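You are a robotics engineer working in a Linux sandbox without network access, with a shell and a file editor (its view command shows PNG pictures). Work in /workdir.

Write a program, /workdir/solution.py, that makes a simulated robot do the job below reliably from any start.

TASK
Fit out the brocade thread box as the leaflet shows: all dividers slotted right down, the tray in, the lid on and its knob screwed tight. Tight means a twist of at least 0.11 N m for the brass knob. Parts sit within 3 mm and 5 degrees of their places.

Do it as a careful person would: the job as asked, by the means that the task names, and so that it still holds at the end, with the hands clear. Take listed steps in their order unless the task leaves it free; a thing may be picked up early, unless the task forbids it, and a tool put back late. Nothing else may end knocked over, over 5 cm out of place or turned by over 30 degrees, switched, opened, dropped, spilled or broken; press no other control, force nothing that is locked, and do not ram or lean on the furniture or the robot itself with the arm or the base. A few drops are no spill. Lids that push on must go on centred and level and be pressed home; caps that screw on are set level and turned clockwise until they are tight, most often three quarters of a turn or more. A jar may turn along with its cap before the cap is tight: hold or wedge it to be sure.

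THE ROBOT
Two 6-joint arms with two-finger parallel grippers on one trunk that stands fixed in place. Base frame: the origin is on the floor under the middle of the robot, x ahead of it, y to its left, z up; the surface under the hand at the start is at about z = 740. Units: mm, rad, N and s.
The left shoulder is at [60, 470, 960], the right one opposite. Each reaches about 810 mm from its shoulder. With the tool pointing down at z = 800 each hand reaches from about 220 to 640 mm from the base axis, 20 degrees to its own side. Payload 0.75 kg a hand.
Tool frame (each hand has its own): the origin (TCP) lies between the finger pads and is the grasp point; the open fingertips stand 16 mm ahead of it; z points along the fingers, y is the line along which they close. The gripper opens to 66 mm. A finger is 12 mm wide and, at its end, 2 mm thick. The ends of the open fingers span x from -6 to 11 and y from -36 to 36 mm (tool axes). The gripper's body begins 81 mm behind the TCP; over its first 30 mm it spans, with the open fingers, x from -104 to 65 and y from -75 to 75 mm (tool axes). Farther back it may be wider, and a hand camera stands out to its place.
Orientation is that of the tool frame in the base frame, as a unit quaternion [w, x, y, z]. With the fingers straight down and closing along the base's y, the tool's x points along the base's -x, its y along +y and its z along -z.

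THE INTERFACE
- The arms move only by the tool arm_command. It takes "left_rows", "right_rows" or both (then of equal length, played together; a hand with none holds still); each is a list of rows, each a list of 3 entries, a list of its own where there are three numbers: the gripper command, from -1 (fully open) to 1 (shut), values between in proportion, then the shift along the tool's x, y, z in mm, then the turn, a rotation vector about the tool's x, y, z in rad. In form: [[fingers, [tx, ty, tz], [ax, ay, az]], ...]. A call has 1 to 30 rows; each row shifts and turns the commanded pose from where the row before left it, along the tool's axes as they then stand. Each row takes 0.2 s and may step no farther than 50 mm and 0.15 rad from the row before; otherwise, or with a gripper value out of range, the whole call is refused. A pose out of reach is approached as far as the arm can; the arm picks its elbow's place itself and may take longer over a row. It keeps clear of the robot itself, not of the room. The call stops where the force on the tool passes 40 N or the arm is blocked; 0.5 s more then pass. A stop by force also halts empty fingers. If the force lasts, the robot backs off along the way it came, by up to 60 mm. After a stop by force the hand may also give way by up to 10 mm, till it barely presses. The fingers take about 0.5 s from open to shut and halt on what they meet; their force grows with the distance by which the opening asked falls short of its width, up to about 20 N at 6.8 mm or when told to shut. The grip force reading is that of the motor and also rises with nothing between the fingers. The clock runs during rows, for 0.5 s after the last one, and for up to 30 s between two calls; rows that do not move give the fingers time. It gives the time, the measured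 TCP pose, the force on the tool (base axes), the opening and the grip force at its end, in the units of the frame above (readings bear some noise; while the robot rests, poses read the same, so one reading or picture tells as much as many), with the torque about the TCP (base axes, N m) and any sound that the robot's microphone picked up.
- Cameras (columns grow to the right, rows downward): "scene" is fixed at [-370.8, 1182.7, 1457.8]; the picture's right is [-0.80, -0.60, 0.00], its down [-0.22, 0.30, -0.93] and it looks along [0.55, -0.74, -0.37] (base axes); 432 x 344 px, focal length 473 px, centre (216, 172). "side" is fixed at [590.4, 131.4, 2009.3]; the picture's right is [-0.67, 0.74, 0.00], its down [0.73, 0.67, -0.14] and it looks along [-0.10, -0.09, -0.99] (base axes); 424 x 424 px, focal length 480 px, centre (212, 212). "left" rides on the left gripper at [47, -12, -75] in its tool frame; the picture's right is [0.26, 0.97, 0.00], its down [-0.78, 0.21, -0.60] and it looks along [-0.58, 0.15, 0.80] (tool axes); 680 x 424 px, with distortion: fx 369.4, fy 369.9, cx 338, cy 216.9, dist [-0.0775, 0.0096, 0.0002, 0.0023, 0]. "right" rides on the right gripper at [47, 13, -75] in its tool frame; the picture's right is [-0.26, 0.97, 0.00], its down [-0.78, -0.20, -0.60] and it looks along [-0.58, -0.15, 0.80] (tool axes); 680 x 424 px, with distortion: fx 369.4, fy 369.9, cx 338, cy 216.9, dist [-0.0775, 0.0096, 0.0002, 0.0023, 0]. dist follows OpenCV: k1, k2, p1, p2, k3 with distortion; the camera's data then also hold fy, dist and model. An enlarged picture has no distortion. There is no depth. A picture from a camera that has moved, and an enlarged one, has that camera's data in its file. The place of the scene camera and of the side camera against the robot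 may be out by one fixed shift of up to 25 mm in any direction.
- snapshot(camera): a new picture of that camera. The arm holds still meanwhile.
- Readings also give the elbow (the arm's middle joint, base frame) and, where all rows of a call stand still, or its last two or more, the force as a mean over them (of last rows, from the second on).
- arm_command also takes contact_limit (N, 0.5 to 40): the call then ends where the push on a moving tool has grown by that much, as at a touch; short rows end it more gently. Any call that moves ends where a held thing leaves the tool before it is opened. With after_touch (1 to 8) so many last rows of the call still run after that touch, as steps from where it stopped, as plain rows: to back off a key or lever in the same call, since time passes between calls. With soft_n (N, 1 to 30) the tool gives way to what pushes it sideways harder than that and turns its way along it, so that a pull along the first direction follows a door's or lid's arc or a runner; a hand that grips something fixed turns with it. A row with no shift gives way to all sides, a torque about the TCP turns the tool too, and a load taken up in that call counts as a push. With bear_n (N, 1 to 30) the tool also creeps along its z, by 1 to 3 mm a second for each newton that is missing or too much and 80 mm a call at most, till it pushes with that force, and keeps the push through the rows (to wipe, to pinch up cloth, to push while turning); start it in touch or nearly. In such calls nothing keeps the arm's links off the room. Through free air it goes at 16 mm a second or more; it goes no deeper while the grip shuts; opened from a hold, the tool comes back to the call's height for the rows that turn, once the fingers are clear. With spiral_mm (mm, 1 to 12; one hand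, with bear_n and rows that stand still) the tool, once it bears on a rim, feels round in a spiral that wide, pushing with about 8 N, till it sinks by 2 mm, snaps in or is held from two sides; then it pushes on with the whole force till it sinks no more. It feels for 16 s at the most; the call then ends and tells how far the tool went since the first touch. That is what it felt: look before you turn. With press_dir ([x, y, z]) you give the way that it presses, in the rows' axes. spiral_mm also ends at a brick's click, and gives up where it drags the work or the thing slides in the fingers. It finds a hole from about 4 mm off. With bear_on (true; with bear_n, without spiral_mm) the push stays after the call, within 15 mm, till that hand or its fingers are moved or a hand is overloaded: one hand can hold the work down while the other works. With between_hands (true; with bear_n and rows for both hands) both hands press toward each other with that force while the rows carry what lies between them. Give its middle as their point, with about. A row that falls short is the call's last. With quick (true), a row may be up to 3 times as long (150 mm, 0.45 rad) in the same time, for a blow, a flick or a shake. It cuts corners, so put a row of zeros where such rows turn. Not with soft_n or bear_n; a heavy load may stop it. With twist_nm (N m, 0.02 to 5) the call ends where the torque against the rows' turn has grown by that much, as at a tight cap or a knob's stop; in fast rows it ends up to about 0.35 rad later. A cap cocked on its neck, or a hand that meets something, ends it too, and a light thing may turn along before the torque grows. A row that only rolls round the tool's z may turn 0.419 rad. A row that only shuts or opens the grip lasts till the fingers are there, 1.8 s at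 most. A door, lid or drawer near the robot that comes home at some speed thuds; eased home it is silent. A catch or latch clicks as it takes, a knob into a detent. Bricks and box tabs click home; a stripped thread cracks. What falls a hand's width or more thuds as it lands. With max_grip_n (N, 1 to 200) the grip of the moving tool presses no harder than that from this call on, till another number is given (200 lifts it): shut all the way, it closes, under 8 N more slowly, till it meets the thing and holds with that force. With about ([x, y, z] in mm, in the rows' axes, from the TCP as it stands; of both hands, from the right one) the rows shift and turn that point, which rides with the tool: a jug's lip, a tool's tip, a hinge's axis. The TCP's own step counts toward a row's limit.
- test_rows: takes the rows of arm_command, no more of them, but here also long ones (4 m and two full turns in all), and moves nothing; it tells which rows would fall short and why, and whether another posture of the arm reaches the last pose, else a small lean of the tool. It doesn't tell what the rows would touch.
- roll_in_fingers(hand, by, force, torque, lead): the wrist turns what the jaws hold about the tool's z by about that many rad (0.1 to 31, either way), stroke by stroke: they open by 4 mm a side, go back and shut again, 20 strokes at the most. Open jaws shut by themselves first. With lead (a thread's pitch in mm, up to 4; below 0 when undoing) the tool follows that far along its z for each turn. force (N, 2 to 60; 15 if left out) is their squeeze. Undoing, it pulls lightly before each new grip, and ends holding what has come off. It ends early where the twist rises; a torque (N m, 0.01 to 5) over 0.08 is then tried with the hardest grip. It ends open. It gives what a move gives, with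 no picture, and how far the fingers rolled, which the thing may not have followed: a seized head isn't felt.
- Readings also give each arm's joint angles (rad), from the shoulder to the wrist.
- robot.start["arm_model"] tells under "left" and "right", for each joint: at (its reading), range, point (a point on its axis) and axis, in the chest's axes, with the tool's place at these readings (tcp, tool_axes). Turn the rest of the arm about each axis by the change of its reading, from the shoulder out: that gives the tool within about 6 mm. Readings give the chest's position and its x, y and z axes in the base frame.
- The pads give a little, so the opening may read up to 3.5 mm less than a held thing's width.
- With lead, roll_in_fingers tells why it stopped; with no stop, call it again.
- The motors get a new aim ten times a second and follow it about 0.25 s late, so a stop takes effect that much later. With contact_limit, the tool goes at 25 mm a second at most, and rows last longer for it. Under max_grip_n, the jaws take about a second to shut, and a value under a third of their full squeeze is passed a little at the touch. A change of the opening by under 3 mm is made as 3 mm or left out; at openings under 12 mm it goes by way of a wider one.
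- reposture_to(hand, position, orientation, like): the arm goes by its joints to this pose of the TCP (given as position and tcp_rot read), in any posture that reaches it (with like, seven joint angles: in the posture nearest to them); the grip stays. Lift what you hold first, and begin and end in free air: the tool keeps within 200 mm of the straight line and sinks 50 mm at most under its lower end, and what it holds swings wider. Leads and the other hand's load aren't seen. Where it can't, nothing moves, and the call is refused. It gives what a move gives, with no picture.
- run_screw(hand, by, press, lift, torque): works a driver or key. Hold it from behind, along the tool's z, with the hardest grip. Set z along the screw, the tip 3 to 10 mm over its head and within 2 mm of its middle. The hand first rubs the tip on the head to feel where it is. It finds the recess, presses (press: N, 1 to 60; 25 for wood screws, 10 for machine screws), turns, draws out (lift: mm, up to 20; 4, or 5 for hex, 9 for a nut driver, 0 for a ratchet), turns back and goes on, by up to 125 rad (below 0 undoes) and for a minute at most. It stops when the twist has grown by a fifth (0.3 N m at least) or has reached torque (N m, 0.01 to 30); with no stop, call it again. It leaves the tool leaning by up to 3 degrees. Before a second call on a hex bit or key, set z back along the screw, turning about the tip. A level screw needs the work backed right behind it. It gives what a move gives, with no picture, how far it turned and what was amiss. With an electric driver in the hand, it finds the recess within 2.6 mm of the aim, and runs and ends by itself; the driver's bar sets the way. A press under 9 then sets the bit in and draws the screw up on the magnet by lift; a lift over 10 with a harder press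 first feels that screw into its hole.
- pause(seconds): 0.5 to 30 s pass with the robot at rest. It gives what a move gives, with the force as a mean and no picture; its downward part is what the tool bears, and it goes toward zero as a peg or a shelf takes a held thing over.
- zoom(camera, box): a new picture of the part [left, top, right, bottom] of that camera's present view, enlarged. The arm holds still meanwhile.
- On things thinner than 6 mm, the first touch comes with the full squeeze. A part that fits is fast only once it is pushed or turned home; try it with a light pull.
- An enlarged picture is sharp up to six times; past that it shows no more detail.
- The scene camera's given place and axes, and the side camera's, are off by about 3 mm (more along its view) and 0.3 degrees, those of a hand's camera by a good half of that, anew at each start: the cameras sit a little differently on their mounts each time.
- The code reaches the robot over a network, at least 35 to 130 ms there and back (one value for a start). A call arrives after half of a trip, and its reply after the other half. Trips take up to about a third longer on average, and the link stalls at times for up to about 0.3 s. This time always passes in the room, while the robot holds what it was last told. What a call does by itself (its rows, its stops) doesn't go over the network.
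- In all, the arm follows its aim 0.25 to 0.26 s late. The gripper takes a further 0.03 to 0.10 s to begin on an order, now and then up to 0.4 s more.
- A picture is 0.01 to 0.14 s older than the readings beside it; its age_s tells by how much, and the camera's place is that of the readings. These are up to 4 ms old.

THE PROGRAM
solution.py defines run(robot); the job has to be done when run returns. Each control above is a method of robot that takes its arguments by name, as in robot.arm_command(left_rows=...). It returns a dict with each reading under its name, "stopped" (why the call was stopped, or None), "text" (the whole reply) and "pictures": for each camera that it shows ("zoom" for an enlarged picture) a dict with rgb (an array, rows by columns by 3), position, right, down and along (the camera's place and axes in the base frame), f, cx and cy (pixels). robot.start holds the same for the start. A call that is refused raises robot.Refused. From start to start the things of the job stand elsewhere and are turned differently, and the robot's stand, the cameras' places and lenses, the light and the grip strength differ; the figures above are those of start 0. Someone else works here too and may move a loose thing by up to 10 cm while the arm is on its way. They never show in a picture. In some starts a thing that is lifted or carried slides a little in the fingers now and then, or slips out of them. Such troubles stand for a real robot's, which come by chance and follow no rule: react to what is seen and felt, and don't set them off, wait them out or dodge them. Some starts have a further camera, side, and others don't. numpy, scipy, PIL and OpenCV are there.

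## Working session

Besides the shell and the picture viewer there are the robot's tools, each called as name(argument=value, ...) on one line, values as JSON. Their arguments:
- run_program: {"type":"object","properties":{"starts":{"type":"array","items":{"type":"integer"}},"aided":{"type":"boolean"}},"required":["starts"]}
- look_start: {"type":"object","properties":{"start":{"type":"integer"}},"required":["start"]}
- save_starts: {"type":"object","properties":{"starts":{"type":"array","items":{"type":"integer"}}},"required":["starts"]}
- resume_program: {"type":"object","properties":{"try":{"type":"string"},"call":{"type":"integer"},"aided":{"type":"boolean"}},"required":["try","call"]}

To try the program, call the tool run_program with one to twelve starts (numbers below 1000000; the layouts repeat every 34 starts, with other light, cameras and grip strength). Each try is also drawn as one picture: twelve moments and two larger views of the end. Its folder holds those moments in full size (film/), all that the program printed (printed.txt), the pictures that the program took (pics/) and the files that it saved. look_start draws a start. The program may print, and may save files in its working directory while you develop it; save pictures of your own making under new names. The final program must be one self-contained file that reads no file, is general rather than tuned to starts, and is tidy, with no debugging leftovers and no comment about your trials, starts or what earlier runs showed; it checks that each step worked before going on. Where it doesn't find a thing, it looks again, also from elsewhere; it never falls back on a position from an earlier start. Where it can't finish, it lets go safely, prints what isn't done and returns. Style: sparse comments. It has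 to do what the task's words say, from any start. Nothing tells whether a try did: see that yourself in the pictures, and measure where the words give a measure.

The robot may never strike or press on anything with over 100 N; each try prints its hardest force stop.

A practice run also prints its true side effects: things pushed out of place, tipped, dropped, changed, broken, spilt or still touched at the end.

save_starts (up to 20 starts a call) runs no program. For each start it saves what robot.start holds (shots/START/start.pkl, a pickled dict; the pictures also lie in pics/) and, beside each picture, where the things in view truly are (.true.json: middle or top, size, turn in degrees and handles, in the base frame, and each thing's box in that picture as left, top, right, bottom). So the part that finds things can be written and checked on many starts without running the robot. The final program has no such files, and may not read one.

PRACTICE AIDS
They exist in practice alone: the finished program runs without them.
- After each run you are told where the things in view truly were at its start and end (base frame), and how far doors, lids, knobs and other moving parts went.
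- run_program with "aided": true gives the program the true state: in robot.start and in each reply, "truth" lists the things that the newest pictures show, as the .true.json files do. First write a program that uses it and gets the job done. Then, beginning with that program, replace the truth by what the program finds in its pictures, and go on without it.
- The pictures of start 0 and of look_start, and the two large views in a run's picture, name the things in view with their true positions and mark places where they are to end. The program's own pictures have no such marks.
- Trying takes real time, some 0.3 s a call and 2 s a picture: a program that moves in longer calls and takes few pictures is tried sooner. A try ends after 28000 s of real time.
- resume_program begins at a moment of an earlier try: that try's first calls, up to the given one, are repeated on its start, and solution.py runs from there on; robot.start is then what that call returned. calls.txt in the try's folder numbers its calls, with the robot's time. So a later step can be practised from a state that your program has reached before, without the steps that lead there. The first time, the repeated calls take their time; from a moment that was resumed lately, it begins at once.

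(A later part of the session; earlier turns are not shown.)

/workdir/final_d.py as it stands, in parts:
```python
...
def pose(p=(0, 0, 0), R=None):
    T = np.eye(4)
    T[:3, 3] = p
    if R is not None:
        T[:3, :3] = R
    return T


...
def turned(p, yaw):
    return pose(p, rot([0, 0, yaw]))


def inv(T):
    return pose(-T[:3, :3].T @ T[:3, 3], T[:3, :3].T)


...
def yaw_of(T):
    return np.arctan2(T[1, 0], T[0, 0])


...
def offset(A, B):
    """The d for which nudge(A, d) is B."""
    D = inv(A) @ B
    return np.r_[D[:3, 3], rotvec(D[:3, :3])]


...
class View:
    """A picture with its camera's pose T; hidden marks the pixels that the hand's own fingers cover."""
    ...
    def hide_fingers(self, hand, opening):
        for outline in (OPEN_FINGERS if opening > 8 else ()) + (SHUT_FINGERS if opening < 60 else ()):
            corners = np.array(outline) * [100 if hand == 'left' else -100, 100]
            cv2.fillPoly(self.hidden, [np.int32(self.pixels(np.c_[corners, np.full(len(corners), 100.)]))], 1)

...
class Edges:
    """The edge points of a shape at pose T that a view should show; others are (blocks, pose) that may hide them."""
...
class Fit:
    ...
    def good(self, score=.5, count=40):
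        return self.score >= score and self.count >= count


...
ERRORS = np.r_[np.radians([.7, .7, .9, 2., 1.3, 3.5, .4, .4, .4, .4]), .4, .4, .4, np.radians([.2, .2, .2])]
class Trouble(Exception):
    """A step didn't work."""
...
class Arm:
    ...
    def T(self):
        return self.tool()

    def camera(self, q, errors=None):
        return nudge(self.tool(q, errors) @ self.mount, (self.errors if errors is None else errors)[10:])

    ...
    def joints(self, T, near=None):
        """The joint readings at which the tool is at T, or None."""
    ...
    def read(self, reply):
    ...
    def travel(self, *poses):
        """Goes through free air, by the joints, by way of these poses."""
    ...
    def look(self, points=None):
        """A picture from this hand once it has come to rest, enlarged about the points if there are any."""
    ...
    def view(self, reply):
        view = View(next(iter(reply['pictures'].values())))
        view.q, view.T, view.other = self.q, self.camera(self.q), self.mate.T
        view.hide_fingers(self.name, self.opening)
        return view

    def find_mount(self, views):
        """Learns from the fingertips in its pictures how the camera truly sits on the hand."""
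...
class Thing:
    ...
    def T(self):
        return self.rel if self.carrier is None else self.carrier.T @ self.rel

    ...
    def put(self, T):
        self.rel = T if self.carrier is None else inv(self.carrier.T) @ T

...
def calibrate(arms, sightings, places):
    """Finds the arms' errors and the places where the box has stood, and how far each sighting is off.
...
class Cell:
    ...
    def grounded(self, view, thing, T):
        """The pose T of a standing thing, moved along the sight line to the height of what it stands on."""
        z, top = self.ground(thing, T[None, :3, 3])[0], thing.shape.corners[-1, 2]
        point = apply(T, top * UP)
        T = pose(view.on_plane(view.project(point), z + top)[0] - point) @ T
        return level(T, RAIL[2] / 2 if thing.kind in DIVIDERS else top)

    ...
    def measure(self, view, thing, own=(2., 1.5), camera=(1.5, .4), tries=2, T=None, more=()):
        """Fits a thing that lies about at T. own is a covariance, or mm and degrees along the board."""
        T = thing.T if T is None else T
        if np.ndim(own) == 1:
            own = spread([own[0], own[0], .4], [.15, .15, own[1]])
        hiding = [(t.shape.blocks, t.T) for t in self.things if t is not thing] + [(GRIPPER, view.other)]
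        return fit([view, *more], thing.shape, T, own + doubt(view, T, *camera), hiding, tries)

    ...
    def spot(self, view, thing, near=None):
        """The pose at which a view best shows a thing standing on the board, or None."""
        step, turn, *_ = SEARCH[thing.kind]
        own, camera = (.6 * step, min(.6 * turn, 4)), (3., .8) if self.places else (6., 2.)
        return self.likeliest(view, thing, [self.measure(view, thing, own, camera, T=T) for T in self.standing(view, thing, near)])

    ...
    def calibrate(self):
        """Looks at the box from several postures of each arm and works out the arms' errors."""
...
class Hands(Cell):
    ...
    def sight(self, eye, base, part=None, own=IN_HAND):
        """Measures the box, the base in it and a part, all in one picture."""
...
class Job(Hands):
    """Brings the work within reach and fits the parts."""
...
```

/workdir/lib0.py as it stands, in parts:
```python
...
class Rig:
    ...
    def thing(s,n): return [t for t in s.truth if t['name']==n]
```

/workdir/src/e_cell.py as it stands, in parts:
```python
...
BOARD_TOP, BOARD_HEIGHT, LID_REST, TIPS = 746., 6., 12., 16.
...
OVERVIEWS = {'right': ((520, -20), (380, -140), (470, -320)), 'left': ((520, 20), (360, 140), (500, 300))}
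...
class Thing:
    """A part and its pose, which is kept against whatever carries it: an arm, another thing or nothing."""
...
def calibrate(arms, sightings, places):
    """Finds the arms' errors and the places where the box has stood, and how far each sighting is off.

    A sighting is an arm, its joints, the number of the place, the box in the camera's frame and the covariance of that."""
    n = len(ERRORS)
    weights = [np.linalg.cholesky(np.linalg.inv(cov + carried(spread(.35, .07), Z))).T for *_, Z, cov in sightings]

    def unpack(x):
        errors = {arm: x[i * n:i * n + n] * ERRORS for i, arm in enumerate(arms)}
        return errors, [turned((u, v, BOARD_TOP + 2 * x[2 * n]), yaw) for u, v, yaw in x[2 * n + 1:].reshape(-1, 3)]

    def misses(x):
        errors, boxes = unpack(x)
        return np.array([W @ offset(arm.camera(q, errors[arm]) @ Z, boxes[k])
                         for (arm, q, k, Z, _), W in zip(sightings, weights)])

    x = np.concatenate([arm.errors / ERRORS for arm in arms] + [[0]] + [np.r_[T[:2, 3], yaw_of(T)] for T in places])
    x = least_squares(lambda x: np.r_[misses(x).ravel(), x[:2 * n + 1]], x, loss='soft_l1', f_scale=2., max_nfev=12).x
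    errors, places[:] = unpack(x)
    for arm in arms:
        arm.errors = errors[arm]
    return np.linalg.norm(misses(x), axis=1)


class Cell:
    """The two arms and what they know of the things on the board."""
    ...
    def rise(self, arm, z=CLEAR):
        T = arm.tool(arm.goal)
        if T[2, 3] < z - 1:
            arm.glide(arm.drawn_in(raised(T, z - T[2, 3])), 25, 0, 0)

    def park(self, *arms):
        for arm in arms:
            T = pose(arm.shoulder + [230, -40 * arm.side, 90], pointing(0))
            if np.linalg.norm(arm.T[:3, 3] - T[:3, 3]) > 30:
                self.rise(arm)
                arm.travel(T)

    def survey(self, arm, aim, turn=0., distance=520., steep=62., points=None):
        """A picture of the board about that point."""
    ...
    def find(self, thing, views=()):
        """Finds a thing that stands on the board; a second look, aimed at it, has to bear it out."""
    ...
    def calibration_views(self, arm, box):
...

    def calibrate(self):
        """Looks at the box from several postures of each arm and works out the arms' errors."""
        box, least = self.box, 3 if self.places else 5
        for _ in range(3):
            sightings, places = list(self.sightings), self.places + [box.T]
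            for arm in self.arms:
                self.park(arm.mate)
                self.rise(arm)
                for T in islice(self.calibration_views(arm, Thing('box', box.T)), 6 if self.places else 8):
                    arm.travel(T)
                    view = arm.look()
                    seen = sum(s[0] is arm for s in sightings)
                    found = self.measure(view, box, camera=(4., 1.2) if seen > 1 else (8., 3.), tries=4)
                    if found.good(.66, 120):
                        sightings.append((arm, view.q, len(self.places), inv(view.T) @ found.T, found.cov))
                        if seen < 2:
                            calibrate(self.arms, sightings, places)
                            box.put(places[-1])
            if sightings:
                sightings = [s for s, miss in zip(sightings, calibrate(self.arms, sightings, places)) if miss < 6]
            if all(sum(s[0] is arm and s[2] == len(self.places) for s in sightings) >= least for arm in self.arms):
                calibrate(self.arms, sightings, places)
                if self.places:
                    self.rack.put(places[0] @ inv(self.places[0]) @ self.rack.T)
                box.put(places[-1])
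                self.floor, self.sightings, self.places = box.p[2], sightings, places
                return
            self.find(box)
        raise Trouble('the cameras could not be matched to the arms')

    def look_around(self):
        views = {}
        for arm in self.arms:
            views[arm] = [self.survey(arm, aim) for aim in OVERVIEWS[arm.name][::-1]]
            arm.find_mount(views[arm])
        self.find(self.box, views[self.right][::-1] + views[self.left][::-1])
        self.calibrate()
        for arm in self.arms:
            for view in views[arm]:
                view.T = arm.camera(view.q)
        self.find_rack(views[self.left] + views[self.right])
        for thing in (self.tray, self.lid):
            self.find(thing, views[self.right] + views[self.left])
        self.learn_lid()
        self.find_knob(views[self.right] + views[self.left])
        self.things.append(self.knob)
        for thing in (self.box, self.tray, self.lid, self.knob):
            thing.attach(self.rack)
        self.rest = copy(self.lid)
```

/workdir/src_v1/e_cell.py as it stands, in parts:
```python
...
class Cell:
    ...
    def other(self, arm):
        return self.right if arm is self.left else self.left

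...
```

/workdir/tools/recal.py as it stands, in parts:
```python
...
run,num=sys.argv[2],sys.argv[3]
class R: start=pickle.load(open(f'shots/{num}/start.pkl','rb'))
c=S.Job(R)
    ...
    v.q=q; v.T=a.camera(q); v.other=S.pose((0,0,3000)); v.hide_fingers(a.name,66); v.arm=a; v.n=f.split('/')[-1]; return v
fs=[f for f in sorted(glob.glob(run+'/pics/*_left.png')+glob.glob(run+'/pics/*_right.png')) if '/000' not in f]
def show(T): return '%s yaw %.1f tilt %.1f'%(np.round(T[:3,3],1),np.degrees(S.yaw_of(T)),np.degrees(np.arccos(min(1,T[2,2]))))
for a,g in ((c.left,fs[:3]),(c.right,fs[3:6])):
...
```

```bash
cd /workdir && python3 tools/recal.py final_d.py runs/103_start1038 1038; grep -n "^ERRORS" -B2 -A6 solution.py; grep -n "^def fit" -A 75 solution.py; grep -n "^def doubt" -A 10 solution.py
```

```text
left mount [ 0.19  0.14 -1.6 ] [-0.05 -0.    0.05]
right mount [0.49 0.75 0.12] [ 0.01 -0.   -0.  ]
029_left.png [502.5  26.3 752.2] yaw 92.9 tilt 3.2
033_left.png 0 0.76/301 [509.2  34.2 747.1] yaw 95.2 tilt 4.6 box [505.7  27.7 746. ] yaw 92.9 tilt 0.0
     [38.46] [ 0.04  0.03  0.04  0.07  0.04 -0.26 -0.01 -0.01  0.   -0.  ]
037_left.png 1 0.85/338 [523.   26.3 761.5] yaw 94.7 tilt 6.7 box [505.7  27.7 746. ] yaw 94.3 tilt 0.0
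     [ 8.35 12.52] [ 1.2   0.46 -0.19 -3.04 -0.2  -9.56 -0.13  0.04 -0.02  0.  ]
041_left.png 2 0.76/273 [530.7  29.9 755.5] yaw 85.7 tilt 2.9 box [505.7  28.1 746.1] yaw 84.2 tilt 0.0
045_left.png 3 0.86/254 [503.4  41.9 735.3] yaw 83.4 tilt 3.7 box [505.7  28.1 746.1] yaw 84.2 tilt 0.0
049_left.png 4 0.71/296 [515.7  34.4 736.9] yaw 83.6 tilt 1.1 box [505.7  28.1 746.1] yaw 84.2 tilt 0.0
053_left.png 5 0.83/348 [517.9  22.6 748.2] yaw 82.8 tilt 1.5 box [505.7  28.1 746.1] yaw 84.2 tilt 0.0
057_left.png 6 0.84/362 [494.9  37.5 733.1] yaw 83.8 tilt 2.0 box [505.7  28.1 746.1] yaw 84.2 tilt 0.0
061_left.png 7 0.78/249 [515.5  32.7 744.2] yaw 83.3 tilt 1.5 box [505.7  28.1 746.1] yaw 84.2 tilt 0.0
066_right.png 0 0.87/313 [535.4  41.3 749.8] yaw 90.5 tilt 3.0 box [505.7  28.1 746.1] yaw 84.2 tilt 0.0
     [16.28  1.97  3.1   2.77 16.95  1.97  2.3   3.78 10.8 ] [ 0.06 -1.39  1.14  2.45  2.81  3.62  0.45 -0.26  0.01 -0.07]
070_right.png 1 0.84/329 [504.2  27.7 743.5] yaw 87.1 tilt 1.9 box [507.4  28.5 745. ] yaw 87.4 tilt 0.0
     [16.41  1.48  2.37  1.48 17.78  1.37  1.07  2.45  1.18  1.47] [-0.65 -0.16  0.33  2.17  1.36  1.11  0.08 -0.2   0.14 -0.01]
074_right.png 2 0.85/332 [519.2  41.  745.4] yaw 89.1 tilt 0.6 box [519.8  37.2 743.9] yaw 88.7 tilt 0.0
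078_right.png 3 0.91/312 [518.   37.5 743. ] yaw 88.8 tilt 0.6 box [519.8  37.2 743.9] yaw 88.7 tilt 0.0
081_right.png 4 0.88/315 [519.7  39.4 743.7] yaw 88.7 tilt 0.3 box [519.8  37.2 743.9] yaw 88.7 tilt 0.0
085_right.png 5 0.90/375 [521.7  39.7 746.1] yaw 88.6 tilt 0.4 box [519.8  37.2 743.9] yaw 88.7 tilt 0.0
089_right.png 6 0.84/352 [517.8  34.8 740.4] yaw 88.9 tilt 0.5 box [519.8  37.2 743.9] yaw 88.7 tilt 0.0
092_right.png 7 0.88/257 [518.9  39.5 745. ] yaw 88.7 tilt 0.1 box [519.8  37.2 743.9] yaw 88.7 tilt 0.0
[16.02  1.79  3.54  1.67 18.09  1.48  1.6   2.1   0.67  1.3   1.14  1.53  1.71  1.34  1.37  1.32] [523.5  39.3 742.7] yaw 89.4 tilt 0.0
[ 2.3   0.77  0.19 -5.84 -1.14 -2.11  0.26  0.06  0.01  0.23] [0.1  0.42 0.36] [ 0.06 -0.   -0.02]
[-1.2   0.44 -0.07  2.57  1.1  -0.17  0.15 -0.12  0.11 -0.17] [0.24 0.13 0.2 ] [ 0.08  0.05 -0.02]
687-REACH, HAND, OPEN, WRIST, TOUCH = 597., 200., 66., 2.8, 6.
688-# Likely size of the unknowns: six joint offsets, four joints' bend under weight, the camera's shift and turn.
689:ERRORS = np.r_[np.radians([.7, .7, .9, 2., 1.3, 3.5, .4, .4, .4, .4]), .4, .4, .4, np.radians([.2, .2, .2])]
690-
691-
692-class Trouble(Exception):
693-    """A step didn't work."""
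694-
695-
475:def fit(views, shape, T0, cov, others=(), tries=2):
476-    """Fits a shape's pose to the views, given that it lies at T0 with that covariance."""
477-    rng = np.random.default_rng(0)
478-    best, info = Fit(T0, cov), np.linalg.inv(cov)
479-
480-    def edges(T):
481-        sets = [Edges(v, shape, T, others) for v in views]
482-        return [e for e in sets if len(e.uv)]
483-    for _ in range(tries):
484-        T = T0
485-        for scale in (1., .15):
486-            sets = edges(T)
487-            if sum(len(e.uv) for e in sets) < 12:
488-                return best
489-            T = nudge(T, vote(sets, np.zeros(6), cov * scale, rng))
490-        result = None
491-        for gate in (3., 2., 1.5, 1.2, 1.2):
492-            sets = edges(T)
493-            if not sets:
494-                break
495-            J = np.vstack([e.J for e in sets])
496-            w = np.concatenate([e.weights for e in sets])
497-            strength, slope = (np.vstack(x) for x in zip(*[e.profiles(5) for e in sets]))
498-            top, frac = peaks(slope)
499-            where = np.arange(-5, 6) + frac
500-            scale = np.concatenate([np.full(len(e.uv), np.clip(e.view.f[0] / 900, 1, 1.6)) for e in sets])[:, None]
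501-            merit = top * strength * np.exp(-.5 * (where / (gate * scale)) ** 2)
502-            rows, k = np.arange(len(J)), merit.argmax(1)
503-            miss, merit = where[rows, k], merit[rows, k]
504-            W = w * merit / 1.5 ** 2
505-            H = (J.T * W) @ J + info
506-            T = nudge(T, np.linalg.solve(H, J.T @ (W * miss) + info @ offset(T, T0)))
507-            result = Fit(T, np.linalg.inv(H), float(w @ merit / w.sum()), int((merit > .3).sum()), len(merit))
508-        if result and result.score > best.score:
509-            best = result
510-        if best.score > .75:
511-            break
512-    return best
513-
514-
515-def edge_maps(view, slack):
516-    """Edge strength in eight directions, widened by slack pixels."""
517-    if slack not in view.maps:
518-        log = np.log(view.smooth + 25)
519-        gx, gy = cv2.Sobel(log, -1, 1, 0) / 4, cv2.Sobel(log, -1, 0, 1) / 4
520-        full = np.sqrt((gx * gx + gy * gy).sum(2)) + 1e-6
521-        maps = []
522-        for a in np.arange(8) * np.pi / 8:
523-            g = np.linalg.norm(gx * np.float32(np.cos(a)) + gy * np.float32(np.sin(a)), axis=2)
524-            m = (g * g / (g * g + .15 ** 2) * (g > .95 * full) * (view.hidden == 0)).astype(np.float32)
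525-            m = cv2.dilate(cv2.blur(m, (3, 3)), np.ones((slack, slack), np.uint8))
526-            m = cv2.GaussianBlur(m, (0, 0), slack / 3)
527-            maps.append(m - .7 * cv2.blur(m, (8 * slack, 8 * slack)))
528-        view.maps[slack] = np.array(maps)
529-    return view.maps[slack]
530-
531-
532-def merits(view, shape, T, shifts, slack):
533-    """How well the shape's edges meet the picture's when it is moved from T by each of the shifts."""
534-    keep = np.flatnonzero(showing(shape, apply(inv(T), view.T[:3, 3]))[0])
535-    keep = keep[::max(1, len(keep) // 80)]
536-    P, w = apply(T, shape.points[keep]), shape.weights[keep]
537-    d = view.project(P + shape.tangents[keep] @ T[:3, :3].T) - view.project(P)
538-    way = np.rint(np.arctan2(d[:, 0], -d[:, 1]) * 8 / np.pi).astype(int) % 8
539-    uv = view.project(P + shifts[:, None])
540-    x, y = np.clip(np.rint(uv), 0, [view.w - 1, view.h - 1]).astype(int).transpose(2, 0, 1)
541-    return (edge_maps(view, slack)[way, y, x] * view.clear(uv)) @ w / max(w.sum(), 1e-6)
542-
543-
544-def sweep(view, shape, spots, turns, slack, lie=np.eye(4)):
545-    """The poses, among the spots and turns, at which the shape's edges best meet the picture's; best first."""
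546-    spots = spots[view.clear(view.project(spots + shape.middle), -60)]
547-    tiles = np.floor(spots[:, :2] / 130) @ [1, 100]
548-    found = []
549-    for tile, turn in product(np.unique(tiles), turns):
550-        shifts = spots[tiles == tile]
1037:def doubt(view, T, mm, deg):
1038-    """The covariance of a pose T that comes from not knowing the camera's."""
1039-    return carried(spread(mm, deg), inv(view.T) @ T)
1040-
1041-
1042-def calibrate(arms, sightings, places):
1043-    """Finds the arms' errors and the places where the box has stood, and how far each sighting is off.
1044-
1045-    A sighting is an arm, its joints, the number of the place, the box in the camera's frame and the covariance of that."""
1046-    n = len(ERRORS)
1047-    weights = [np.linalg.cholesky(np.linalg.inv(cov + carried(spread(.35, .07), Z))).T for *_, Z, cov in sightings]
```

```bash
cd /workdir && cat > tools/recal2.py <<'EOF'
import sys, pickle, json, glob, importlib.util, numpy as np, cv2
spec=importlib.util.spec_from_file_location('S',sys.argv[1]); S=importlib.util.module_from_spec(spec); spec.loader.exec_module(S)
np.set_printoptions(precision=2,suppress=True,linewidth=200)
run,num=sys.argv[2],sys.argv[3]
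class R: start=pickle.load(open(f'shots/{num}/start.pkl','rb'))
c=S.Job(R)
raw={a:a.mount.copy() for a in c.arms}
def load(f):
    pic=json.load(open(f[:-4]+'.json')); pic['rgb']=cv2.imread(f)[:,:,::-1]
    a=c.left if 'left' in f else c.right
    v=S.View(pic); T=v.T@S.inv(raw[a]); e=a.errors; a.errors=e*0; q=a.joints(T); a.errors=e
    v.q=q; v.T=a.camera(q); v.other=S.pose((0,0,3000)); v.hide_fingers(a.name,66); v.arm=a; v.n=f.split('/')[-1]; v.raw=pic['rgb']; return v
fs=[f for f in sorted(glob.glob(run+'/pics/*_left.png')+glob.glob(run+'/pics/*_right.png')) if '/000' not in f]
def show(T): return '%s yaw %.1f tilt %.1f'%(np.round(T[:3,3],1),np.degrees(S.yaw_of(T)),np.degrees(np.arccos(min(1,T[2,2]))))
for a,g in ((c.left,fs[:3]),(c.right,fs[3:6])):
    a.find_mount([load(f) for f in g])
v=load(fs[6]); T=c.spot(v,c.box); c.box.put(c.grounded(v,c.box,T)); c.things.append(c.box)
box=c.box; sightings=[]; places=[box.T]; ims=[]
for f in fs[7:23]:
    v=load(f); arm=v.arm
    seen=sum(s[0] is arm for s in sightings)
    found=c.measure(v,box,camera=(4.,1.2) if seen>1 else (8.,3.),tries=4)
    im=np.ascontiguousarray(v.raw[:,:,::-1]).copy()
    e=S.Edges(v,box.shape,found.T,[])
    print(v.n, v.w, v.h, im.shape, np.degrees(v.q).round(1))
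    for u in e.uv: cv2.circle(im,(int(round(u[0])),int(round(u[1]))),1,(0,255,0),-1)
    cv2.putText(im,v.n,(5,20),0,.6,(0,0,255),2)
    ims.append(im)
    if found.good(.66,120):
        sightings.append((arm,v.q,0,S.inv(v.T)@found.T,found.cov))
        if seen<2:
            m=S.calibrate(c.arms,sightings,places); box.put(places[-1])
for i in range(4):
    m=S.calibrate(c.arms,sightings,places); print(m,show(places[0]))
cv2.imwrite('/tmp/fits.png',np.vstack([np.hstack([ims[0],ims[1]]),np.hstack([ims[4],ims[2]])]))
EOF
python3 tools/recal2.py final_d.py runs/103_start1038 1038; grep -n "^class View" -A 60 solution.py | head -90
```

```text
033_left.png 680 424 (424, 680, 3) [41.1 11.1 88.2  8.1 65.5 -7.2]
037_left.png 680 424 (424, 680, 3) [ 26.6   7.7  96.5  17.   58.3 -75. ]
041_left.png 680 424 (424, 680, 3) [ 31.2   8.6 115.8  59.   32.3 -22.5]
045_left.png 680 424 (424, 680, 3) [ 50.4  41.   42.3 -15.6  91.9 -40.3]
049_left.png 680 424 (424, 680, 3) [52.7 22.5 75.4 -5.2 66.1 43.7]
053_left.png 680 424 (424, 680, 3) [37.2 24.2 57.  20.2 84.5 55.4]
057_left.png 680 424 (424, 680, 3) [ 42.4  -9.2  98.   -7.8  68.  -45. ]
061_left.png 680 424 (424, 680, 3) [39.7 36.6 60.  10.9 72.8  6.1]
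066_right.png 680 424 (424, 680, 3) [44.5 16.8 78.6  8.6 68.2 -6.7]
070_right.png 680 424 (424, 680, 3) [ 61.4   8.3  99.1 -12.4  39.   64.5]
074_right.png 680 424 (424, 680, 3) [ 54.2  14.9 101.4 -23.1  32.5 -15.1]
078_right.png 680 424 (424, 680, 3) [39.7 43.2 42.6 22.8 81.4 40.6]
081_right.png 680 424 (424, 680, 3) [ 36.4  41.3  45.1  13.5  86.9 -43.7]
085_right.png 680 424 (424, 680, 3) [ 51.2  30.8  49.4 -13.3  88.  -54.3]
089_right.png 680 424 (424, 680, 3) [ 45.1  -7.1 101.   19.4  55.   36.1]
092_right.png 680 424 (424, 680, 3) [ 47.6  37.3  62.1   1.6  62.8 -12.3]
[16.02  1.79  3.54  1.67 18.09  1.48  1.6   2.1   0.67  1.3   1.14  1.53  1.71  1.34  1.37  1.32] [523.5  39.3 742.7] yaw 89.4 tilt 0.0
[16.02  1.79  3.54  1.67 18.09  1.48  1.6   2.1   0.67  1.3   1.14  1.53  1.71  1.34  1.37  1.32] [523.5  39.3 742.7] yaw 89.4 tilt 0.0
[16.02  1.79  3.54  1.67 18.09  1.48  1.6   2.1   0.67  1.3   1.14  1.53  1.71  1.34  1.37  1.32] [523.5  39.3 742.7] yaw 89.4 tilt 0.0
[16.02  1.79  3.54  1.67 18.09  1.48  1.6   2.1   0.67  1.3   1.14  1.53  1.71  1.34  1.37  1.32] [523.5  39.3 742.7] yaw 89.4 tilt 0.0
316:class View:
317-    """A picture with its camera's pose T; hidden marks the pixels that the hand's own fingers cover."""
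318-
319-    def __init__(self, pic):
320-        self.rgb = np.asarray(pic['rgb'], np.float32)
321-        self.h, self.w = self.rgb.shape[:2]
322-        self.f = np.array([pic['f'], pic.get('fy', pic['f'])], float)
323-        self.c = np.array([pic['cx'], pic['cy']], float) - .5
324-        self.dist = np.array(pic.get('dist', np.zeros(5)), float)
325-        self.T = pose(pic['position'], square([pic['right'], pic['down'], pic['along']]))
326-        self.hidden = np.zeros((self.h, self.w), np.uint8)
327-        self.smooth = cv2.GaussianBlur(self.rgb, (0, 0), .7)
328-        self.light = np.percentile(self.rgb[::4, ::4].mean(2), 85)
329-        self.maps = {}
330-
331-    def hide_fingers(self, hand, opening):
332-        for outline in (OPEN_FINGERS if opening > 8 else ()) + (SHUT_FINGERS if opening < 60 else ()):
333-            corners = np.array(outline) * [100 if hand == 'left' else -100, 100]
334-            cv2.fillPoly(self.hidden, [np.int32(self.pixels(np.c_[corners, np.full(len(corners), 100.)]))], 1)
335-
336-    def pixels(self, C):
337-        """Pixels of points given in the camera's frame."""
338-        n = np.clip(C[..., :2] / np.maximum(C[..., 2:], 1.), -1.8, 1.8)
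339-        if self.dist.any():
340-            k1, k2, p1, p2, k3 = self.dist
341-            x, y = n[..., 0], n[..., 1]
342-            r = x * x + y * y
343-            k = 1 + r * (k1 + r * (k2 + r * k3))
344-            n = np.stack([x * k + 2 * p1 * x * y + p2 * (r + 2 * x * x), y * k + p1 * (r + 2 * y * y) + 2 * p2 * x * y], -1)
345-        return n * self.f + self.c
346-
347-    def project(self, P):
348-        return self.pixels(apply(inv(self.T), P))
349-
350-    def rays(self, uv):
351-        """Where the sight lines of these pixels pass at unit distance from the camera."""
352-        K = np.array([[self.f[0], 0, self.c[0]], [0, self.f[1], self.c[1]], [0, 0, 1]])
353-        return cv2.undistortPoints(np.asarray(uv, float).reshape(-1, 1, 2), K, self.dist)[:, 0]
354-
355-    def on_plane(self, uv, z):
356-        n = self.rays(uv)
357-        d = np.c_[n, np.ones(len(n))] @ self.T[:3, :3].T
358-        return self.T[:3, 3] + d * ((z - self.T[2, 3]) / np.minimum(d[:, 2:], -1e-3))
359-
360-    def clear(self, uv, margin=3):
361-        x, y = np.round(uv[..., 0]).astype(int), np.round(uv[..., 1]).astype(int)
362-        ok = (x >= margin) & (x < self.w - margin) & (y >= margin) & (y < self.h - margin)
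363-        return ok & (self.hidden[np.clip(y, 0, self.h - 1), np.clip(x, 0, self.w - 1)] == 0)
364-
365-
366-def blocked(eye, P, blocks, slack=.4):
367-    """Which of the points P lie behind one of the blocks, seen from eye."""
368-    d = eye - P
369-    d = np.where(np.abs(d) < 1e-9, 1e-9, d)[:, None]
370-    a, b = (blocks[:, 0] + slack - P[:, None]) / d, (blocks[:, 1] - slack - P[:, None]) / d
371-    near, far = np.minimum(a, b).max(2), np.maximum(a, b).min(2)
372-    return ((near < far) & (far > 0) & (near < 1)).any(1)
373-
374-
375-def showing(shape, eye):
376-    """Which of a shape's edge points show from an eye in its frame, and how squarely their two faces look at it."""
```

View /tmp/fits.png

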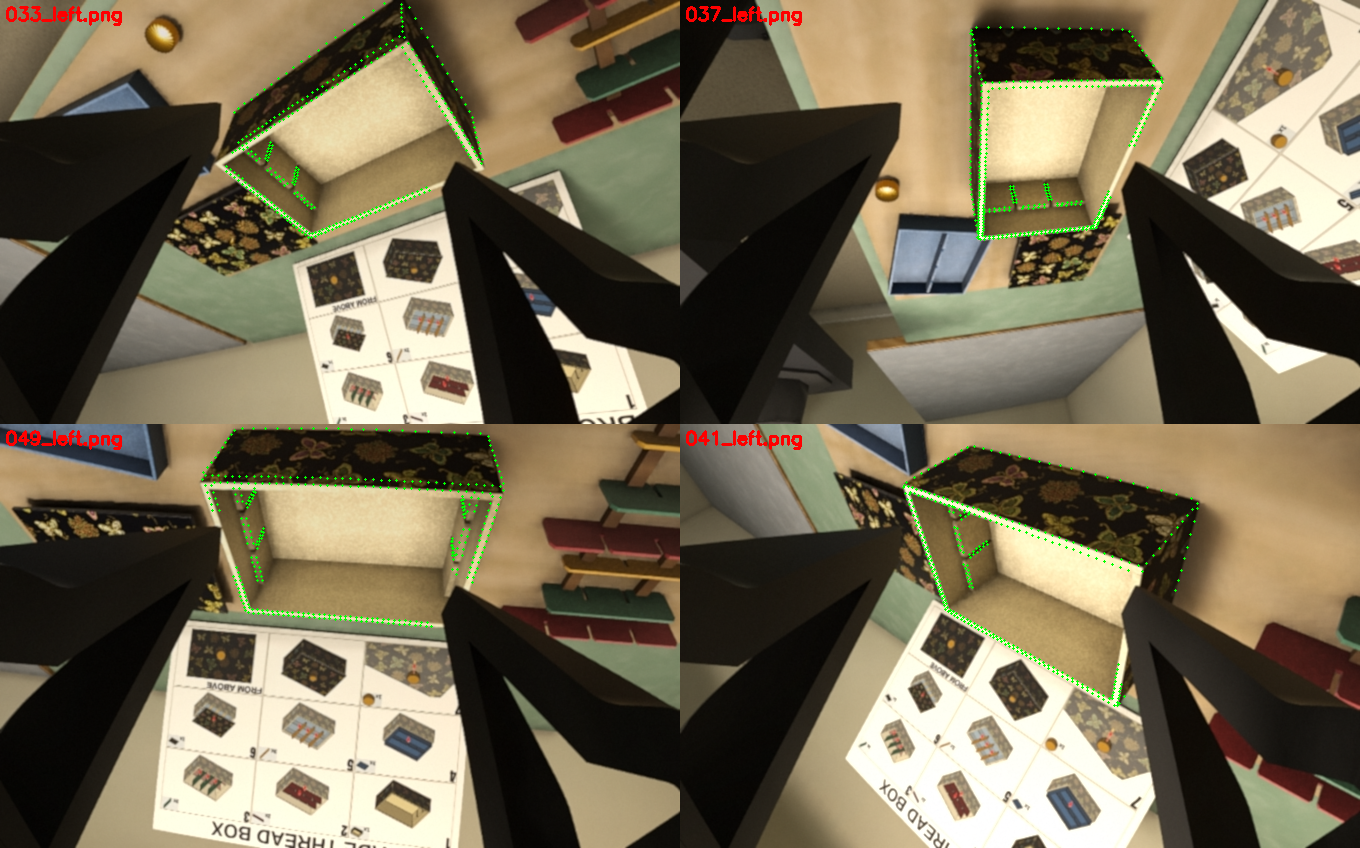

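```bash
cd /workdir && grep -n "def look" -A 22 src/d_arm.py && cp -r src src_v17 && python3 - <<'EOF'
import re
p='/workdir/src/e_cell.py'
s=open(p).read()
old=s[s.index("    def calibrate(self):"):s.index("    def look_around(self):")]
new='''    def sight(self, arm, view, camera):
        """The sighting of the box in a view, as a list that is empty where the box doesn't show well."""
        view.T = arm.camera(view.q)
        found = self.measure(view, self.box, camera=camera, tries=4)
        return [(arm, view.q, len(self.places), inv(view.T) @ found.T, found.cov)] if found.good(.66, 120) else []

    def reconcile(self, sightings, places):
        """Adjusts the arms and the box to the sightings and gives those that then agree."""
        misses = calibrate(self.arms, sightings, places) if sightings else []
        self.box.put(places[-1])
        return [s for s, miss in zip(sightings, misses) if miss < 6]

    def calibrate(self):
        """Looks at the box from several postures of each arm and works out the arms' errors."""
        box, least = self.box, 3 if self.places else 5
        for _ in range(3):
            views, sightings, places = [], list(self.sightings), self.places + [box.T]
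            for arm in self.arms:
                self.park(arm.mate)
                self.rise(arm)
                for T in islice(self.calibration_views(arm, Thing('box', box.T)), 6 if self.places else 8):
                    arm.travel(T)
                    views.append((arm, arm.look()))
                    seen = sum(s[0] is arm for s in sightings)
                    sightings += self.sight(*views[-1], (4., 1.2) if seen > 1 else (8., 3.))
                    if seen < 4:
                        self.reconcile(sightings, places)
            sightings = self.reconcile(sightings, places)
            # A fit from a poor first guess may take one edge of the rim for the other.
            for camera in (4., 1.2), (1.5, .4):
                if len(sightings) < len(self.sightings) + len(views) or not self.places:
                    sightings = self.reconcile(self.sightings + [s for v in views for s in self.sight(*v, camera)], places)
            if all(sum(s[0] is arm and s[2] == len(self.places) for s in sightings) >= least for arm in self.arms):
                self.reconcile(sightings, places)
                if self.places:
                    self.rack.put(places[0] @ inv(self.places[0]) @ self.rack.T)
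                self.floor, self.sightings, self.places = box.p[2], sightings, places
                return
            self.find(box)
        raise Trouble('the cameras could not be matched to the arms')

'''
s=s.replace(old,new)
old2=s[s.index("    def unpack(x):"):s.index("    errors, places[:] = unpack(x)")]
new2='''    def unpack(x):
        errors = {arm: x[i * n:i * n + n] * ERRORS for i, arm in enumerate(arms)}
        spots = guesses + x[2 * n + 1:].reshape(-1, 3) * [5, 5, .02]
        return errors, [turned((u, v, BOARD_TOP + 2 * x[2 * n]), yaw) for u, v, yaw in spots]

    def misses(x):
        errors, boxes = unpack(x)
        return np.array([W @ offset(arm.camera(q, errors[arm]) @ Z, boxes[k])
                         for (arm, q, k, Z, _), W in zip(sightings, weights)])

    x = np.concatenate([arm.errors / ERRORS for arm in arms] + [np.zeros(1 + guesses.size)])
    x = least_squares(lambda x: np.r_[misses(x).ravel(), x[:2 * n + 1]], x, loss='soft_l1', f_scale=2., ftol=1e-5, max_nfev=40).x
'''
s=s.replace(old2,new2)
s=s.replace("    n = len(ERRORS)\n","    n, guesses = len(ERRORS), np.array([np.r_[T[:2, 3], yaw_of(T)] for T in places])\n")
open(p,'w').write(s)
EOF
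cat mkfinal.sh; ./mkfinal.sh; cp solution.py cand_e.py; cp final_d.py solution.py
cat > tools/recal3.py <<'EOF'
import sys, pickle, json, glob, importlib.util, time, numpy as np, cv2
spec=importlib.util.spec_from_file_location('S',sys.argv[1]); S=importlib.util.module_from_spec(spec); spec.loader.exec_module(S)
np.set_printoptions(precision=1,suppress=True,linewidth=220)
run,num=sys.argv[2],sys.argv[3]
first=int(sys.argv[4]) if len(sys.argv)>4 else 7
rng=np.random.default_rng(int(sys.argv[5]) if len(sys.argv)>5 else 0); jitter=len(sys.argv)>5
class R: start=pickle.load(open(f'shots/{num}/start.pkl','rb'))
c=S.Job(R)
raw={a:a.mount.copy() for a in c.arms}
def load(f):
    pic=json.load(open(f[:-4]+'.json')); pic['rgb']=cv2.imread(f)[:,:,::-1]
    a=c.left if 'left' in f else c.right
    v=S.View(pic); T=v.T@S.inv(raw[a]); e=a.errors; a.errors=e*0; q=a.joints(T); a.errors=e
    v.q=q; v.T=a.camera(q); v.other=S.pose((0,0,3000)); v.hide_fingers(a.name,66); v.arm=a; v.n=f.split('/')[-1]; return v
fs=[f for f in sorted(glob.glob(run+'/pics/*_left.png')+glob.glob(run+'/pics/*_right.png'),key=lambda f:int(f.split('/')[-1].split('_')[0])) if '/000' not in f]
def show(T): return '%s yaw %.2f'%(np.round(T[:3,3],1),np.degrees(S.yaw_of(T)))
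for a,g in ((c.left,fs[:3]),(c.right,fs[3:6])):
    a.find_mount([load(f) for f in g])
v=load(fs[first-1]); T=c.spot(v,c.box); T=c.grounded(v,c.box,T)
if jitter: T=T@S.turned(np.r_[rng.normal(0,2,2),0],rng.normal(0,.01))
c.box.put(T); c.things.append(c.box)
queue={a:[] for a in c.arms}; i=first
for a in c.arms:
    while a.name in fs[i].split('/')[-1] and len(queue[a])<8: queue[a].append(fs[i]); i+=1
c.park=lambda *a:None; c.rise=lambda *a:None
c.calibration_views=lambda arm,box:iter([None]*len(queue[arm]))
for a in c.arms:
    a.travel=lambda T:None; a.look=(lambda a=a:load(queue[a].pop(0)))
def fail(*a): raise S.Trouble('round failed')
c.find=fail
last=[]; cal=S.calibrate
def spy(*a):
    m=cal(*a); last.append(m); return m
S.calibrate=spy
t=time.process_time()
try: c.calibrate(); ok='ok'
except S.Trouble as e: ok='FAIL'
print(num,first,ok,'%.0fs'%(time.process_time()-t),show(c.box.T),len(last[-1]),last[-1],np.degrees(c.left.errors[:6]),np.degrees(c.right.errors[:6]))
EOF
nproc; for f in final_d.py cand_e.py; do echo $f; for k in 7 25 43; do python3 tools/recal3.py $f runs/103_start1038 1038 $k & done; wait; done; ls shots | tr '\n' ' '
```

```text
257:    def look(self, points=None):
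258-        """A picture from this hand once it has come to rest, enlarged about the points if there are any."""
259-        reply = self.robot.pause(seconds=.6)
260-        for arm in (self, self.mate):
261-            arm.read(reply)
262-        if points is None:
263-            return self.view(self.robot.snapshot(camera=self.name))
264-        uv = self.lens.pixels(apply(inv(self.camera(self.q)), points))
265-        size = np.array([self.lens.w, self.lens.h])
266-        half = size / 2 * np.clip(((uv.max(0) - uv.min(0) + 30) / size).max(), .2, 1)
267-        middle = np.clip((uv.max(0) + uv.min(0)) / 2, half, size - half)
268-        return self.view(self.robot.zoom(camera=self.name, box=np.r_[middle - half, middle + half].tolist()))
269-
270-    def view(self, reply):
271-        view = View(next(iter(reply['pictures'].values())))
272-        view.q, view.T, view.other = self.q, self.camera(self.q), self.mate.T
273-        view.hide_fingers(self.name, self.opening)
274-        return view
275-
276-    def find_mount(self, views):
277-        """Learns from the fingertips in its pictures how the camera truly sits on the hand."""
278-        views = [copy(v) for v in views]
279-        for v in views:
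#!/bin/sh
cd /workdir; cat src/[a-g]_*.py | grep -v '#dev' > solution.py; python3 -m py_compile solution.py
2
final_d.py
1038 43 ok 8s [524.4  38.9 743.3] yaw 89.32 15 [2.5 2.2 1.9 1.5 1.  1.7 1.5 0.6 1.1 1.1 1.4 1.9 1.3 1.3 0.9] [ 2.3  0.7 -0.  -5.9 -1.2 -2.2] [-1.3  0.5 -0.2  2.6  1.1 -0.2]
1038 7 ok 9s [524.2  38.4 743.2] yaw 89.29 14 [2.2 1.9 2.2 0.6 1.7 0.9 0.7 1.2 1.1 1.5 1.7 1.4 1.4 1.3] [ 2.4  0.8 -0.1 -5.9 -1.3 -2.1] [-1.3  0.4 -0.   2.6  1.1 -0.2]
1038 25 ok 9s [524.2  38.7 743.4] yaw 89.33 15 [2.4 1.8 2.  1.6 1.  1.5 1.5 0.6 0.9 0.9 1.3 2.1 1.4 1.5 1.1] [ 2.3  0.6 -0.1 -5.9 -1.2 -2.1] [-1.3  0.4 -0.2  2.6  1.1 -0.2]
cand_e.py
0 1 10 1038 11 12 13 14 15 16 17 18 19 2 20 21 22 23 24 25 26 27 28 29 3 30 31 32 33 4 5 6 7 8 9 Traceback (most recent call last):
  File "/workdir/tools/recal3.py", line 36, in <module>
    try: c.calibrate(); ok='ok'
         ~~~~~~~~~~~^^
  File "/workdir/cand_e.py", line 1372, in calibrate
    sightings += self.sight(*views[-1], (4., 1.2) if seen > 1 else (8., 3.))
                 ~~~~~~~~~~^^^^^^^^^^^^^^^^^^^^^^^^^^^^^^^^^^^^^^^^^^^^^^^^^
  File "/workdir/cand_e.py", line 1643, in sight
    view = eye.look(np.vstack([self.box.corners(), (part or base).corners()]))
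                                                   ^^^^^^^^^^^^^^^^^^^^^^
AttributeError: 'tuple' object has no attribute 'corners'
Traceback (most recent call last):
Traceback (most recent call last):
  File "/workdir/tools/recal3.py", line 36, in <module>
    try: c.calibrate(); ok='ok'
         ~~~~~~~~~~~^^
  File "/workdir/cand_e.py", line 1372, in calibrate
    sightings += self.sight(*views[-1], (4., 1.2) if seen > 1 else (8., 3.))
                 ~~~~~~~~~~^^^^^^^^^^^^^^^^^^^^^^^^^^^^^^^^^^^^^^^^^^^^^^^^^
  File "/workdir/cand_e.py", line 1643, in sight
    view = eye.look(np.vstack([self.box.corners(), (part or base).corners()]))
                                                   ^^^^^^^^^^^^^^^^^^^^^^
AttributeError: 'tuple' object has no attribute 'corners'
  File "/workdir/tools/recal3.py", line 36, in <module>
    try: c.calibrate(); ok='ok'
         ~~~~~~~~~~~^^
  File "/workdir/cand_e.py", line 1372, in calibrate
    sightings += self.sight(*views[-1], (4., 1.2) if seen > 1 else (8., 3.))
                 ~~~~~~~~~~^^^^^^^^^^^^^^^^^^^^^^^^^^^^^^^^^^^^^^^^^^^^^^^^^
  File "/workdir/cand_e.py", line 1643, in sight
    view = eye.look(np.vstack([self.box.corners(), (part or base).corners()]))
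                                                   ^^^^^^^^^^^^^^^^^^^^^^
AttributeError: 'tuple' object has no attribute 'corners'
```

save_starts(starts=[1030,1031,1032,1033,1034,1035,1036,1037,1039])

```text
shots/1030: start.pkl, pics/000_scene.true.json, pics/000_right.true.json, pics/000_left.true.json, pics/000_side.true.json
shots/1031: start.pkl, pics/000_scene.true.json, pics/000_right.true.json, pics/000_left.true.json, pics/000_side.true.json
shots/1032: start.pkl, pics/000_scene.true.json, pics/000_right.true.json, pics/000_left.true.json, pics/000_side.true.json
shots/1033: start.pkl, pics/000_scene.true.json, pics/000_right.true.json, pics/000_left.true.json, pics/000_side.true.json
shots/1034: start.pkl, pics/000_scene.true.json, pics/000_right.true.json, pics/000_left.true.json, pics/000_side.true.json
shots/1035: start.pkl, pics/000_scene.true.json, pics/000_right.true.json, pics/000_left.true.json, pics/000_side.true.json
shots/1036: start.pkl, pics/000_scene.true.json, pics/000_right.true.json, pics/000_left.true.json, pics/000_side.true.json
shots/1037: start.pkl, pics/000_scene.true.json, pics/000_right.true.json, pics/000_left.true.json, pics/000_side.true.json
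shots/1039: start.pkl, pics/000_scene.true.json, pics/000_right.true.json, pics/000_left.true.json, pics/000_side.true.json
```

```bash
cd /workdir && sed -i 's/def sight(self, arm, view, camera)/def sighting(self, arm, view, camera)/; s/self.sight(\*/self.sighting(*/g' src/e_cell.py && grep -n "sighting(" src/*.py && ./mkfinal.sh && cp solution.py cand_e.py && tail -30 final_d.py && cat > exp_cal.py <<'EOF'


import pickle
_cal = calibrate
def calibrate(arms, sightings, places):
    m = _cal(arms, sightings, places)
    print('cal', np.round(m, 1).tolist(), np.round(places[-1][:3, 3], 1), round(np.degrees(yaw_of(places[-1])), 1), [np.round(np.degrees(a.errors[:6]), 1).tolist() for a in arms])
    return m
_measure = Cell.measure
def measure(self, view, thing, *a, **k):
    f = _measure(self, view, thing, *a, **k)
    if k.get('tries') == 4:
        print('  fit', thing.kind, round(f.score, 2), f.count, np.round(f.T[:3, 3], 1), round(np.degrees(yaw_of(f.T)), 1), 'q', np.round(np.degrees(view.q), 1))
    return f
Cell.measure = measure
def run(robot):
    job = Job(robot)
    try:
        views = {}
        for arm in job.arms:
            views[arm] = [job.survey(arm, aim) for aim in OVERVIEWS[arm.name][::-1]]
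            arm.find_mount(views[arm])
        job.find(job.box, views[job.right][::-1] + views[job.left][::-1])
        print('box', job.box.T.round(2))
        def fail(*a): raise Trouble('round failed')
        job.find = fail
        job.calibrate()
        print('ok')
    except Trouble as e:
        print(e)
EOF
cat final_d.py exp_cal.py > solution.py
```

```text
src/e_cell.py:382:    def sighting(self, arm, view, camera):
src/e_cell.py:406:                    sightings += self.sighting(*views[-1], (4., 1.2) if seen > 1 else (8., 3.))
src/e_cell.py:413:                    sightings = self.reconcile(self.sightings + [s for v in views for s in self.sighting(*v, camera)], places)

    def free_hand(self, arm):
        for part in self.things:
            if part.carrier is arm and arm.load:
                self.set_down(arm, part, part.origin)
        if arm.T[2, 3] < CLEAR - 20:
            arm.grip(min(arm.opening + 11, OPEN))
            self.leave(arm)

    def tidy_up(self):
        """Lets go of everything, pushes the board back and takes the hands away."""
        steps = [(self.free_hand, arm) for arm in self.arms]
        if self.drawn:
            steps.append((self.move_board, self.drawn[-2::-1]))
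        for step, argument in steps + [(self.park, arm) for arm in self.arms]:
            try:
                step(argument)
            except Exception as trouble:
                print('While tidying up:', trouble)


def run(robot):
    job = Job(robot)
    try:
        job.work()
    except Exception as trouble:
        print('Stopped:', trouble)
    job.tidy_up()
    left = [part.kind for part in job.parts if not part.done] if job.parts else list(SEATS)
    print('Not fitted: ' + ', '.join(left) if left else 'All parts are fitted and the knob is tight.')
```

run_program(starts=[1038], aided=true)

```text
start 1038: the program ran to its end; ended at 124 s after 73 calls; force stops 0; side effects: none; picture: runs/106_start1038/film.png
truly, at the start (base frame, mm): low divider middle [365.0, 300.0, 757.0], turned -90.0 degrees; cross divider middle [405.0, 300.0, 766.0], turned -90.0 degrees; low divider middle [445.0, 300.0, 757.0], turned -90.0 degrees; cross divider middle [485.0, 300.0, 766.0], turned -90.0 degrees; long divider middle [525.0, 300.0, 766.0], turned -90.0 degrees; low divider middle [565.0, 300.0, 757.0], turned -90.0 degrees; cross divider middle [605.0, 300.0, 766.0], turned -90.0 degrees; long divider middle [645.0, 300.0, 766.0], turned -90.0 degrees; lift-out tray middle [401.0, -206.0, 759.0], turned 76.0 degrees; brocade lid middle [595.0, -220.0, 768.0], turned -92.0 degrees; brass knob middle [358.0, -42.0, 755.0], turned -19.0 degrees; brocade thread box middle [525.0, 40.0, 785.0], turned -90.0 degrees; cartonnage board middle [505.0, 40.0, 749.0], turned -90.0 degrees
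truly, at the end (base frame, mm): low divider middle [365.0, 300.0, 757.0], turned -90.0 degrees; cross divider middle [405.0, 300.0, 766.0], turned -90.0 degrees; low divider middle [445.0, 300.0, 757.0], turned -90.0 degrees; cross divider middle [485.0, 300.0, 766.0], turned -90.0 degrees; long divider middle [525.0, 300.0, 766.0], turned -90.0 degrees; low divider middle [565.0, 300.0, 757.0], turned -90.0 degrees; cross divider middle [605.0, 300.0, 766.0], turned -90.0 degrees; long divider middle [645.0, 300.0, 766.0], turned -90.0 degrees; lift-out tray middle [401.0, -206.0, 759.0], turned 76.0 degrees; brocade lid middle [595.0, -220.0, 768.0], turned -92.0 degrees; brass knob middle [358.0, -42.0, 755.0], turned -19.0 degrees; brocade thread box middle [525.0, 40.0, 785.0], turned -90.0 degrees; cartonnage board middle [505.0, 40.0, 749.0], turned -90.0 degrees; thread box leaflet middle [822.0, -14.0, 873.0], turned -90.0 degrees
box [[-5.0000e-02 -1.0000e+00  0.0000e+00  5.0567e+02]
 [ 1.0000e+00 -5.0000e-02  0.0000e+00  2.7340e+01]
 [ 0.0000e+00  0.0000e+00  1.0000e+00  7.4600e+02]
 [ 0.0000e+00  0.0000e+00  0.0000e+00  1.0000e+00]]
  fit box 0.76 293 [509.3  34.2 747. ] 95.2 q [41.1 11.2 88.   8.  65.9 -6.8]
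cal [35.0] [505.7  27.4 746.1] 94.0 [[0.2, 0.1, 0.1, 0.2, 0.1, -0.9], [0.0, -0.0, -0.0, -0.0, 0.0, 0.0]]
  fit box 0.85 356 [518.8  24.8 759.3] 94.1 q [ 26.6   7.5  96.5  16.6  58.2 -74. ]
cal [8.6, 5.5] [505.3  28.3 745.7] 84.5 [[1.9, 0.6, -0.7, -4.0, 0.4, -8.1], [-0.0, 0.0, 0.0, -0.0, 0.0, 0.0]]
  fit box 0.75 277 [524.3  23.3 755.3] 85.2 q [ 29.9   8.6 117.   62.6  32.5 -18.7]
  fit box 0.85 307 [504.3  37.8 738.8] 84.3 q [ 49.1  41.2  42.9 -11.   92.8 -37.2]
  fit box 0.82 284 [514.6  30.6 741.5] 84.4 q [51.5 22.  77.1 -1.  66.  47.2]
  fit box 0.82 349 [518.1  23.  749.1] 83.6 q [35.8 23.6 59.4 24.7 83.9 58.2]
  fit box 0.83 355 [498.8  33.8 737.3] 84.4 q [ 41.4  -9.4  99.5  -3.8  68.2 -41.3]
  fit box 0.81 275 [515.1  29.9 745.6] 83.8 q [38.5 36.2 61.7 15.2 72.7  9.3]
  fit box 0.86 314 [535.4  41.  749.3] 90.5 q [44.4 17.2 78.   8.7 68.8 -6.8]
cal [16.3, 2.0, 3.5, 3.0, 3.4, 1.3, 2.2, 4.0, 9.5] [507.4  28.3 745. ] 87.4 [[3.9, -0.4, 0.8, -5.7, -1.1, -2.6], [-0.2, -1.5, 1.2, 2.4, 3.0, 3.4]]
  fit box 0.85 346 [505.3  25.5 742.8] 87.3 q [ 61.7   8.9  98.7 -11.8  38.1  62.3]
cal [16.9, 1.5, 3.0, 1.5, 1.7, 0.9, 1.8, 2.4, 5.0, 5.7] [511.7  28.4 745.2] 87.8 [[3.7, 0.1, 0.5, -5.8, -1.2, -2.4], [0.0, -1.7, 1.8, 1.5, 1.8, 3.0]]
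  fit box 0.85 327 [511.   36.4 751. ] 88.4 q [ 53.6  16.6  99.9 -23.3  32.  -17. ]
  fit box 0.9 304 [507.2  32.7 748.9] 87.9 q [38.9 44.2 42.3 23.6 80.1 38.2]
  fit box 0.88 314 [512.1  35.1 749.6] 87.6 q [ 35.8  42.9  43.5  14.1  86.6 -45.9]
  fit box 0.91 376 [517.1  34.4 754.1] 87.3 q [ 50.5  32.5  47.7 -12.4  87.4 -56.9]
  fit box 0.84 352 [502.8  24.7 735.4] 88.3 q [44.1 -5.7 99.6 20.4 54.5 33.3]
  fit box 0.88 242 [510.9  36.  752.7] 87.8 q [ 46.9  39.   60.4   2.4  62.4 -14.9]
cal [16.4, 2.8, 5.5, 2.4, 2.0, 1.8, 3.2, 2.9, 3.2, 4.7, 4.5, 3.6, 3.9, 3.3, 2.1, 3.3] [517.3  33.2 745.6] 89.0 [[3.1, 0.2, 0.4, -5.9, -1.2, -1.7], [-1.2, -1.9, 2.2, 2.3, 1.4, 0.3]]
cal [1.6, 2.8, 1.6, 1.5, 0.9, 1.7, 1.6, 1.3, 2.3, 1.3, 2.2, 1.5, 1.6, 1.4, 1.3] [524.3  38.  742.7] 89.3 [[2.4, 0.8, -0.2, -5.9, -1.3, -2.3], [-1.4, 0.3, -0.1, 2.5, 1.1, -0.2]]
ok
```

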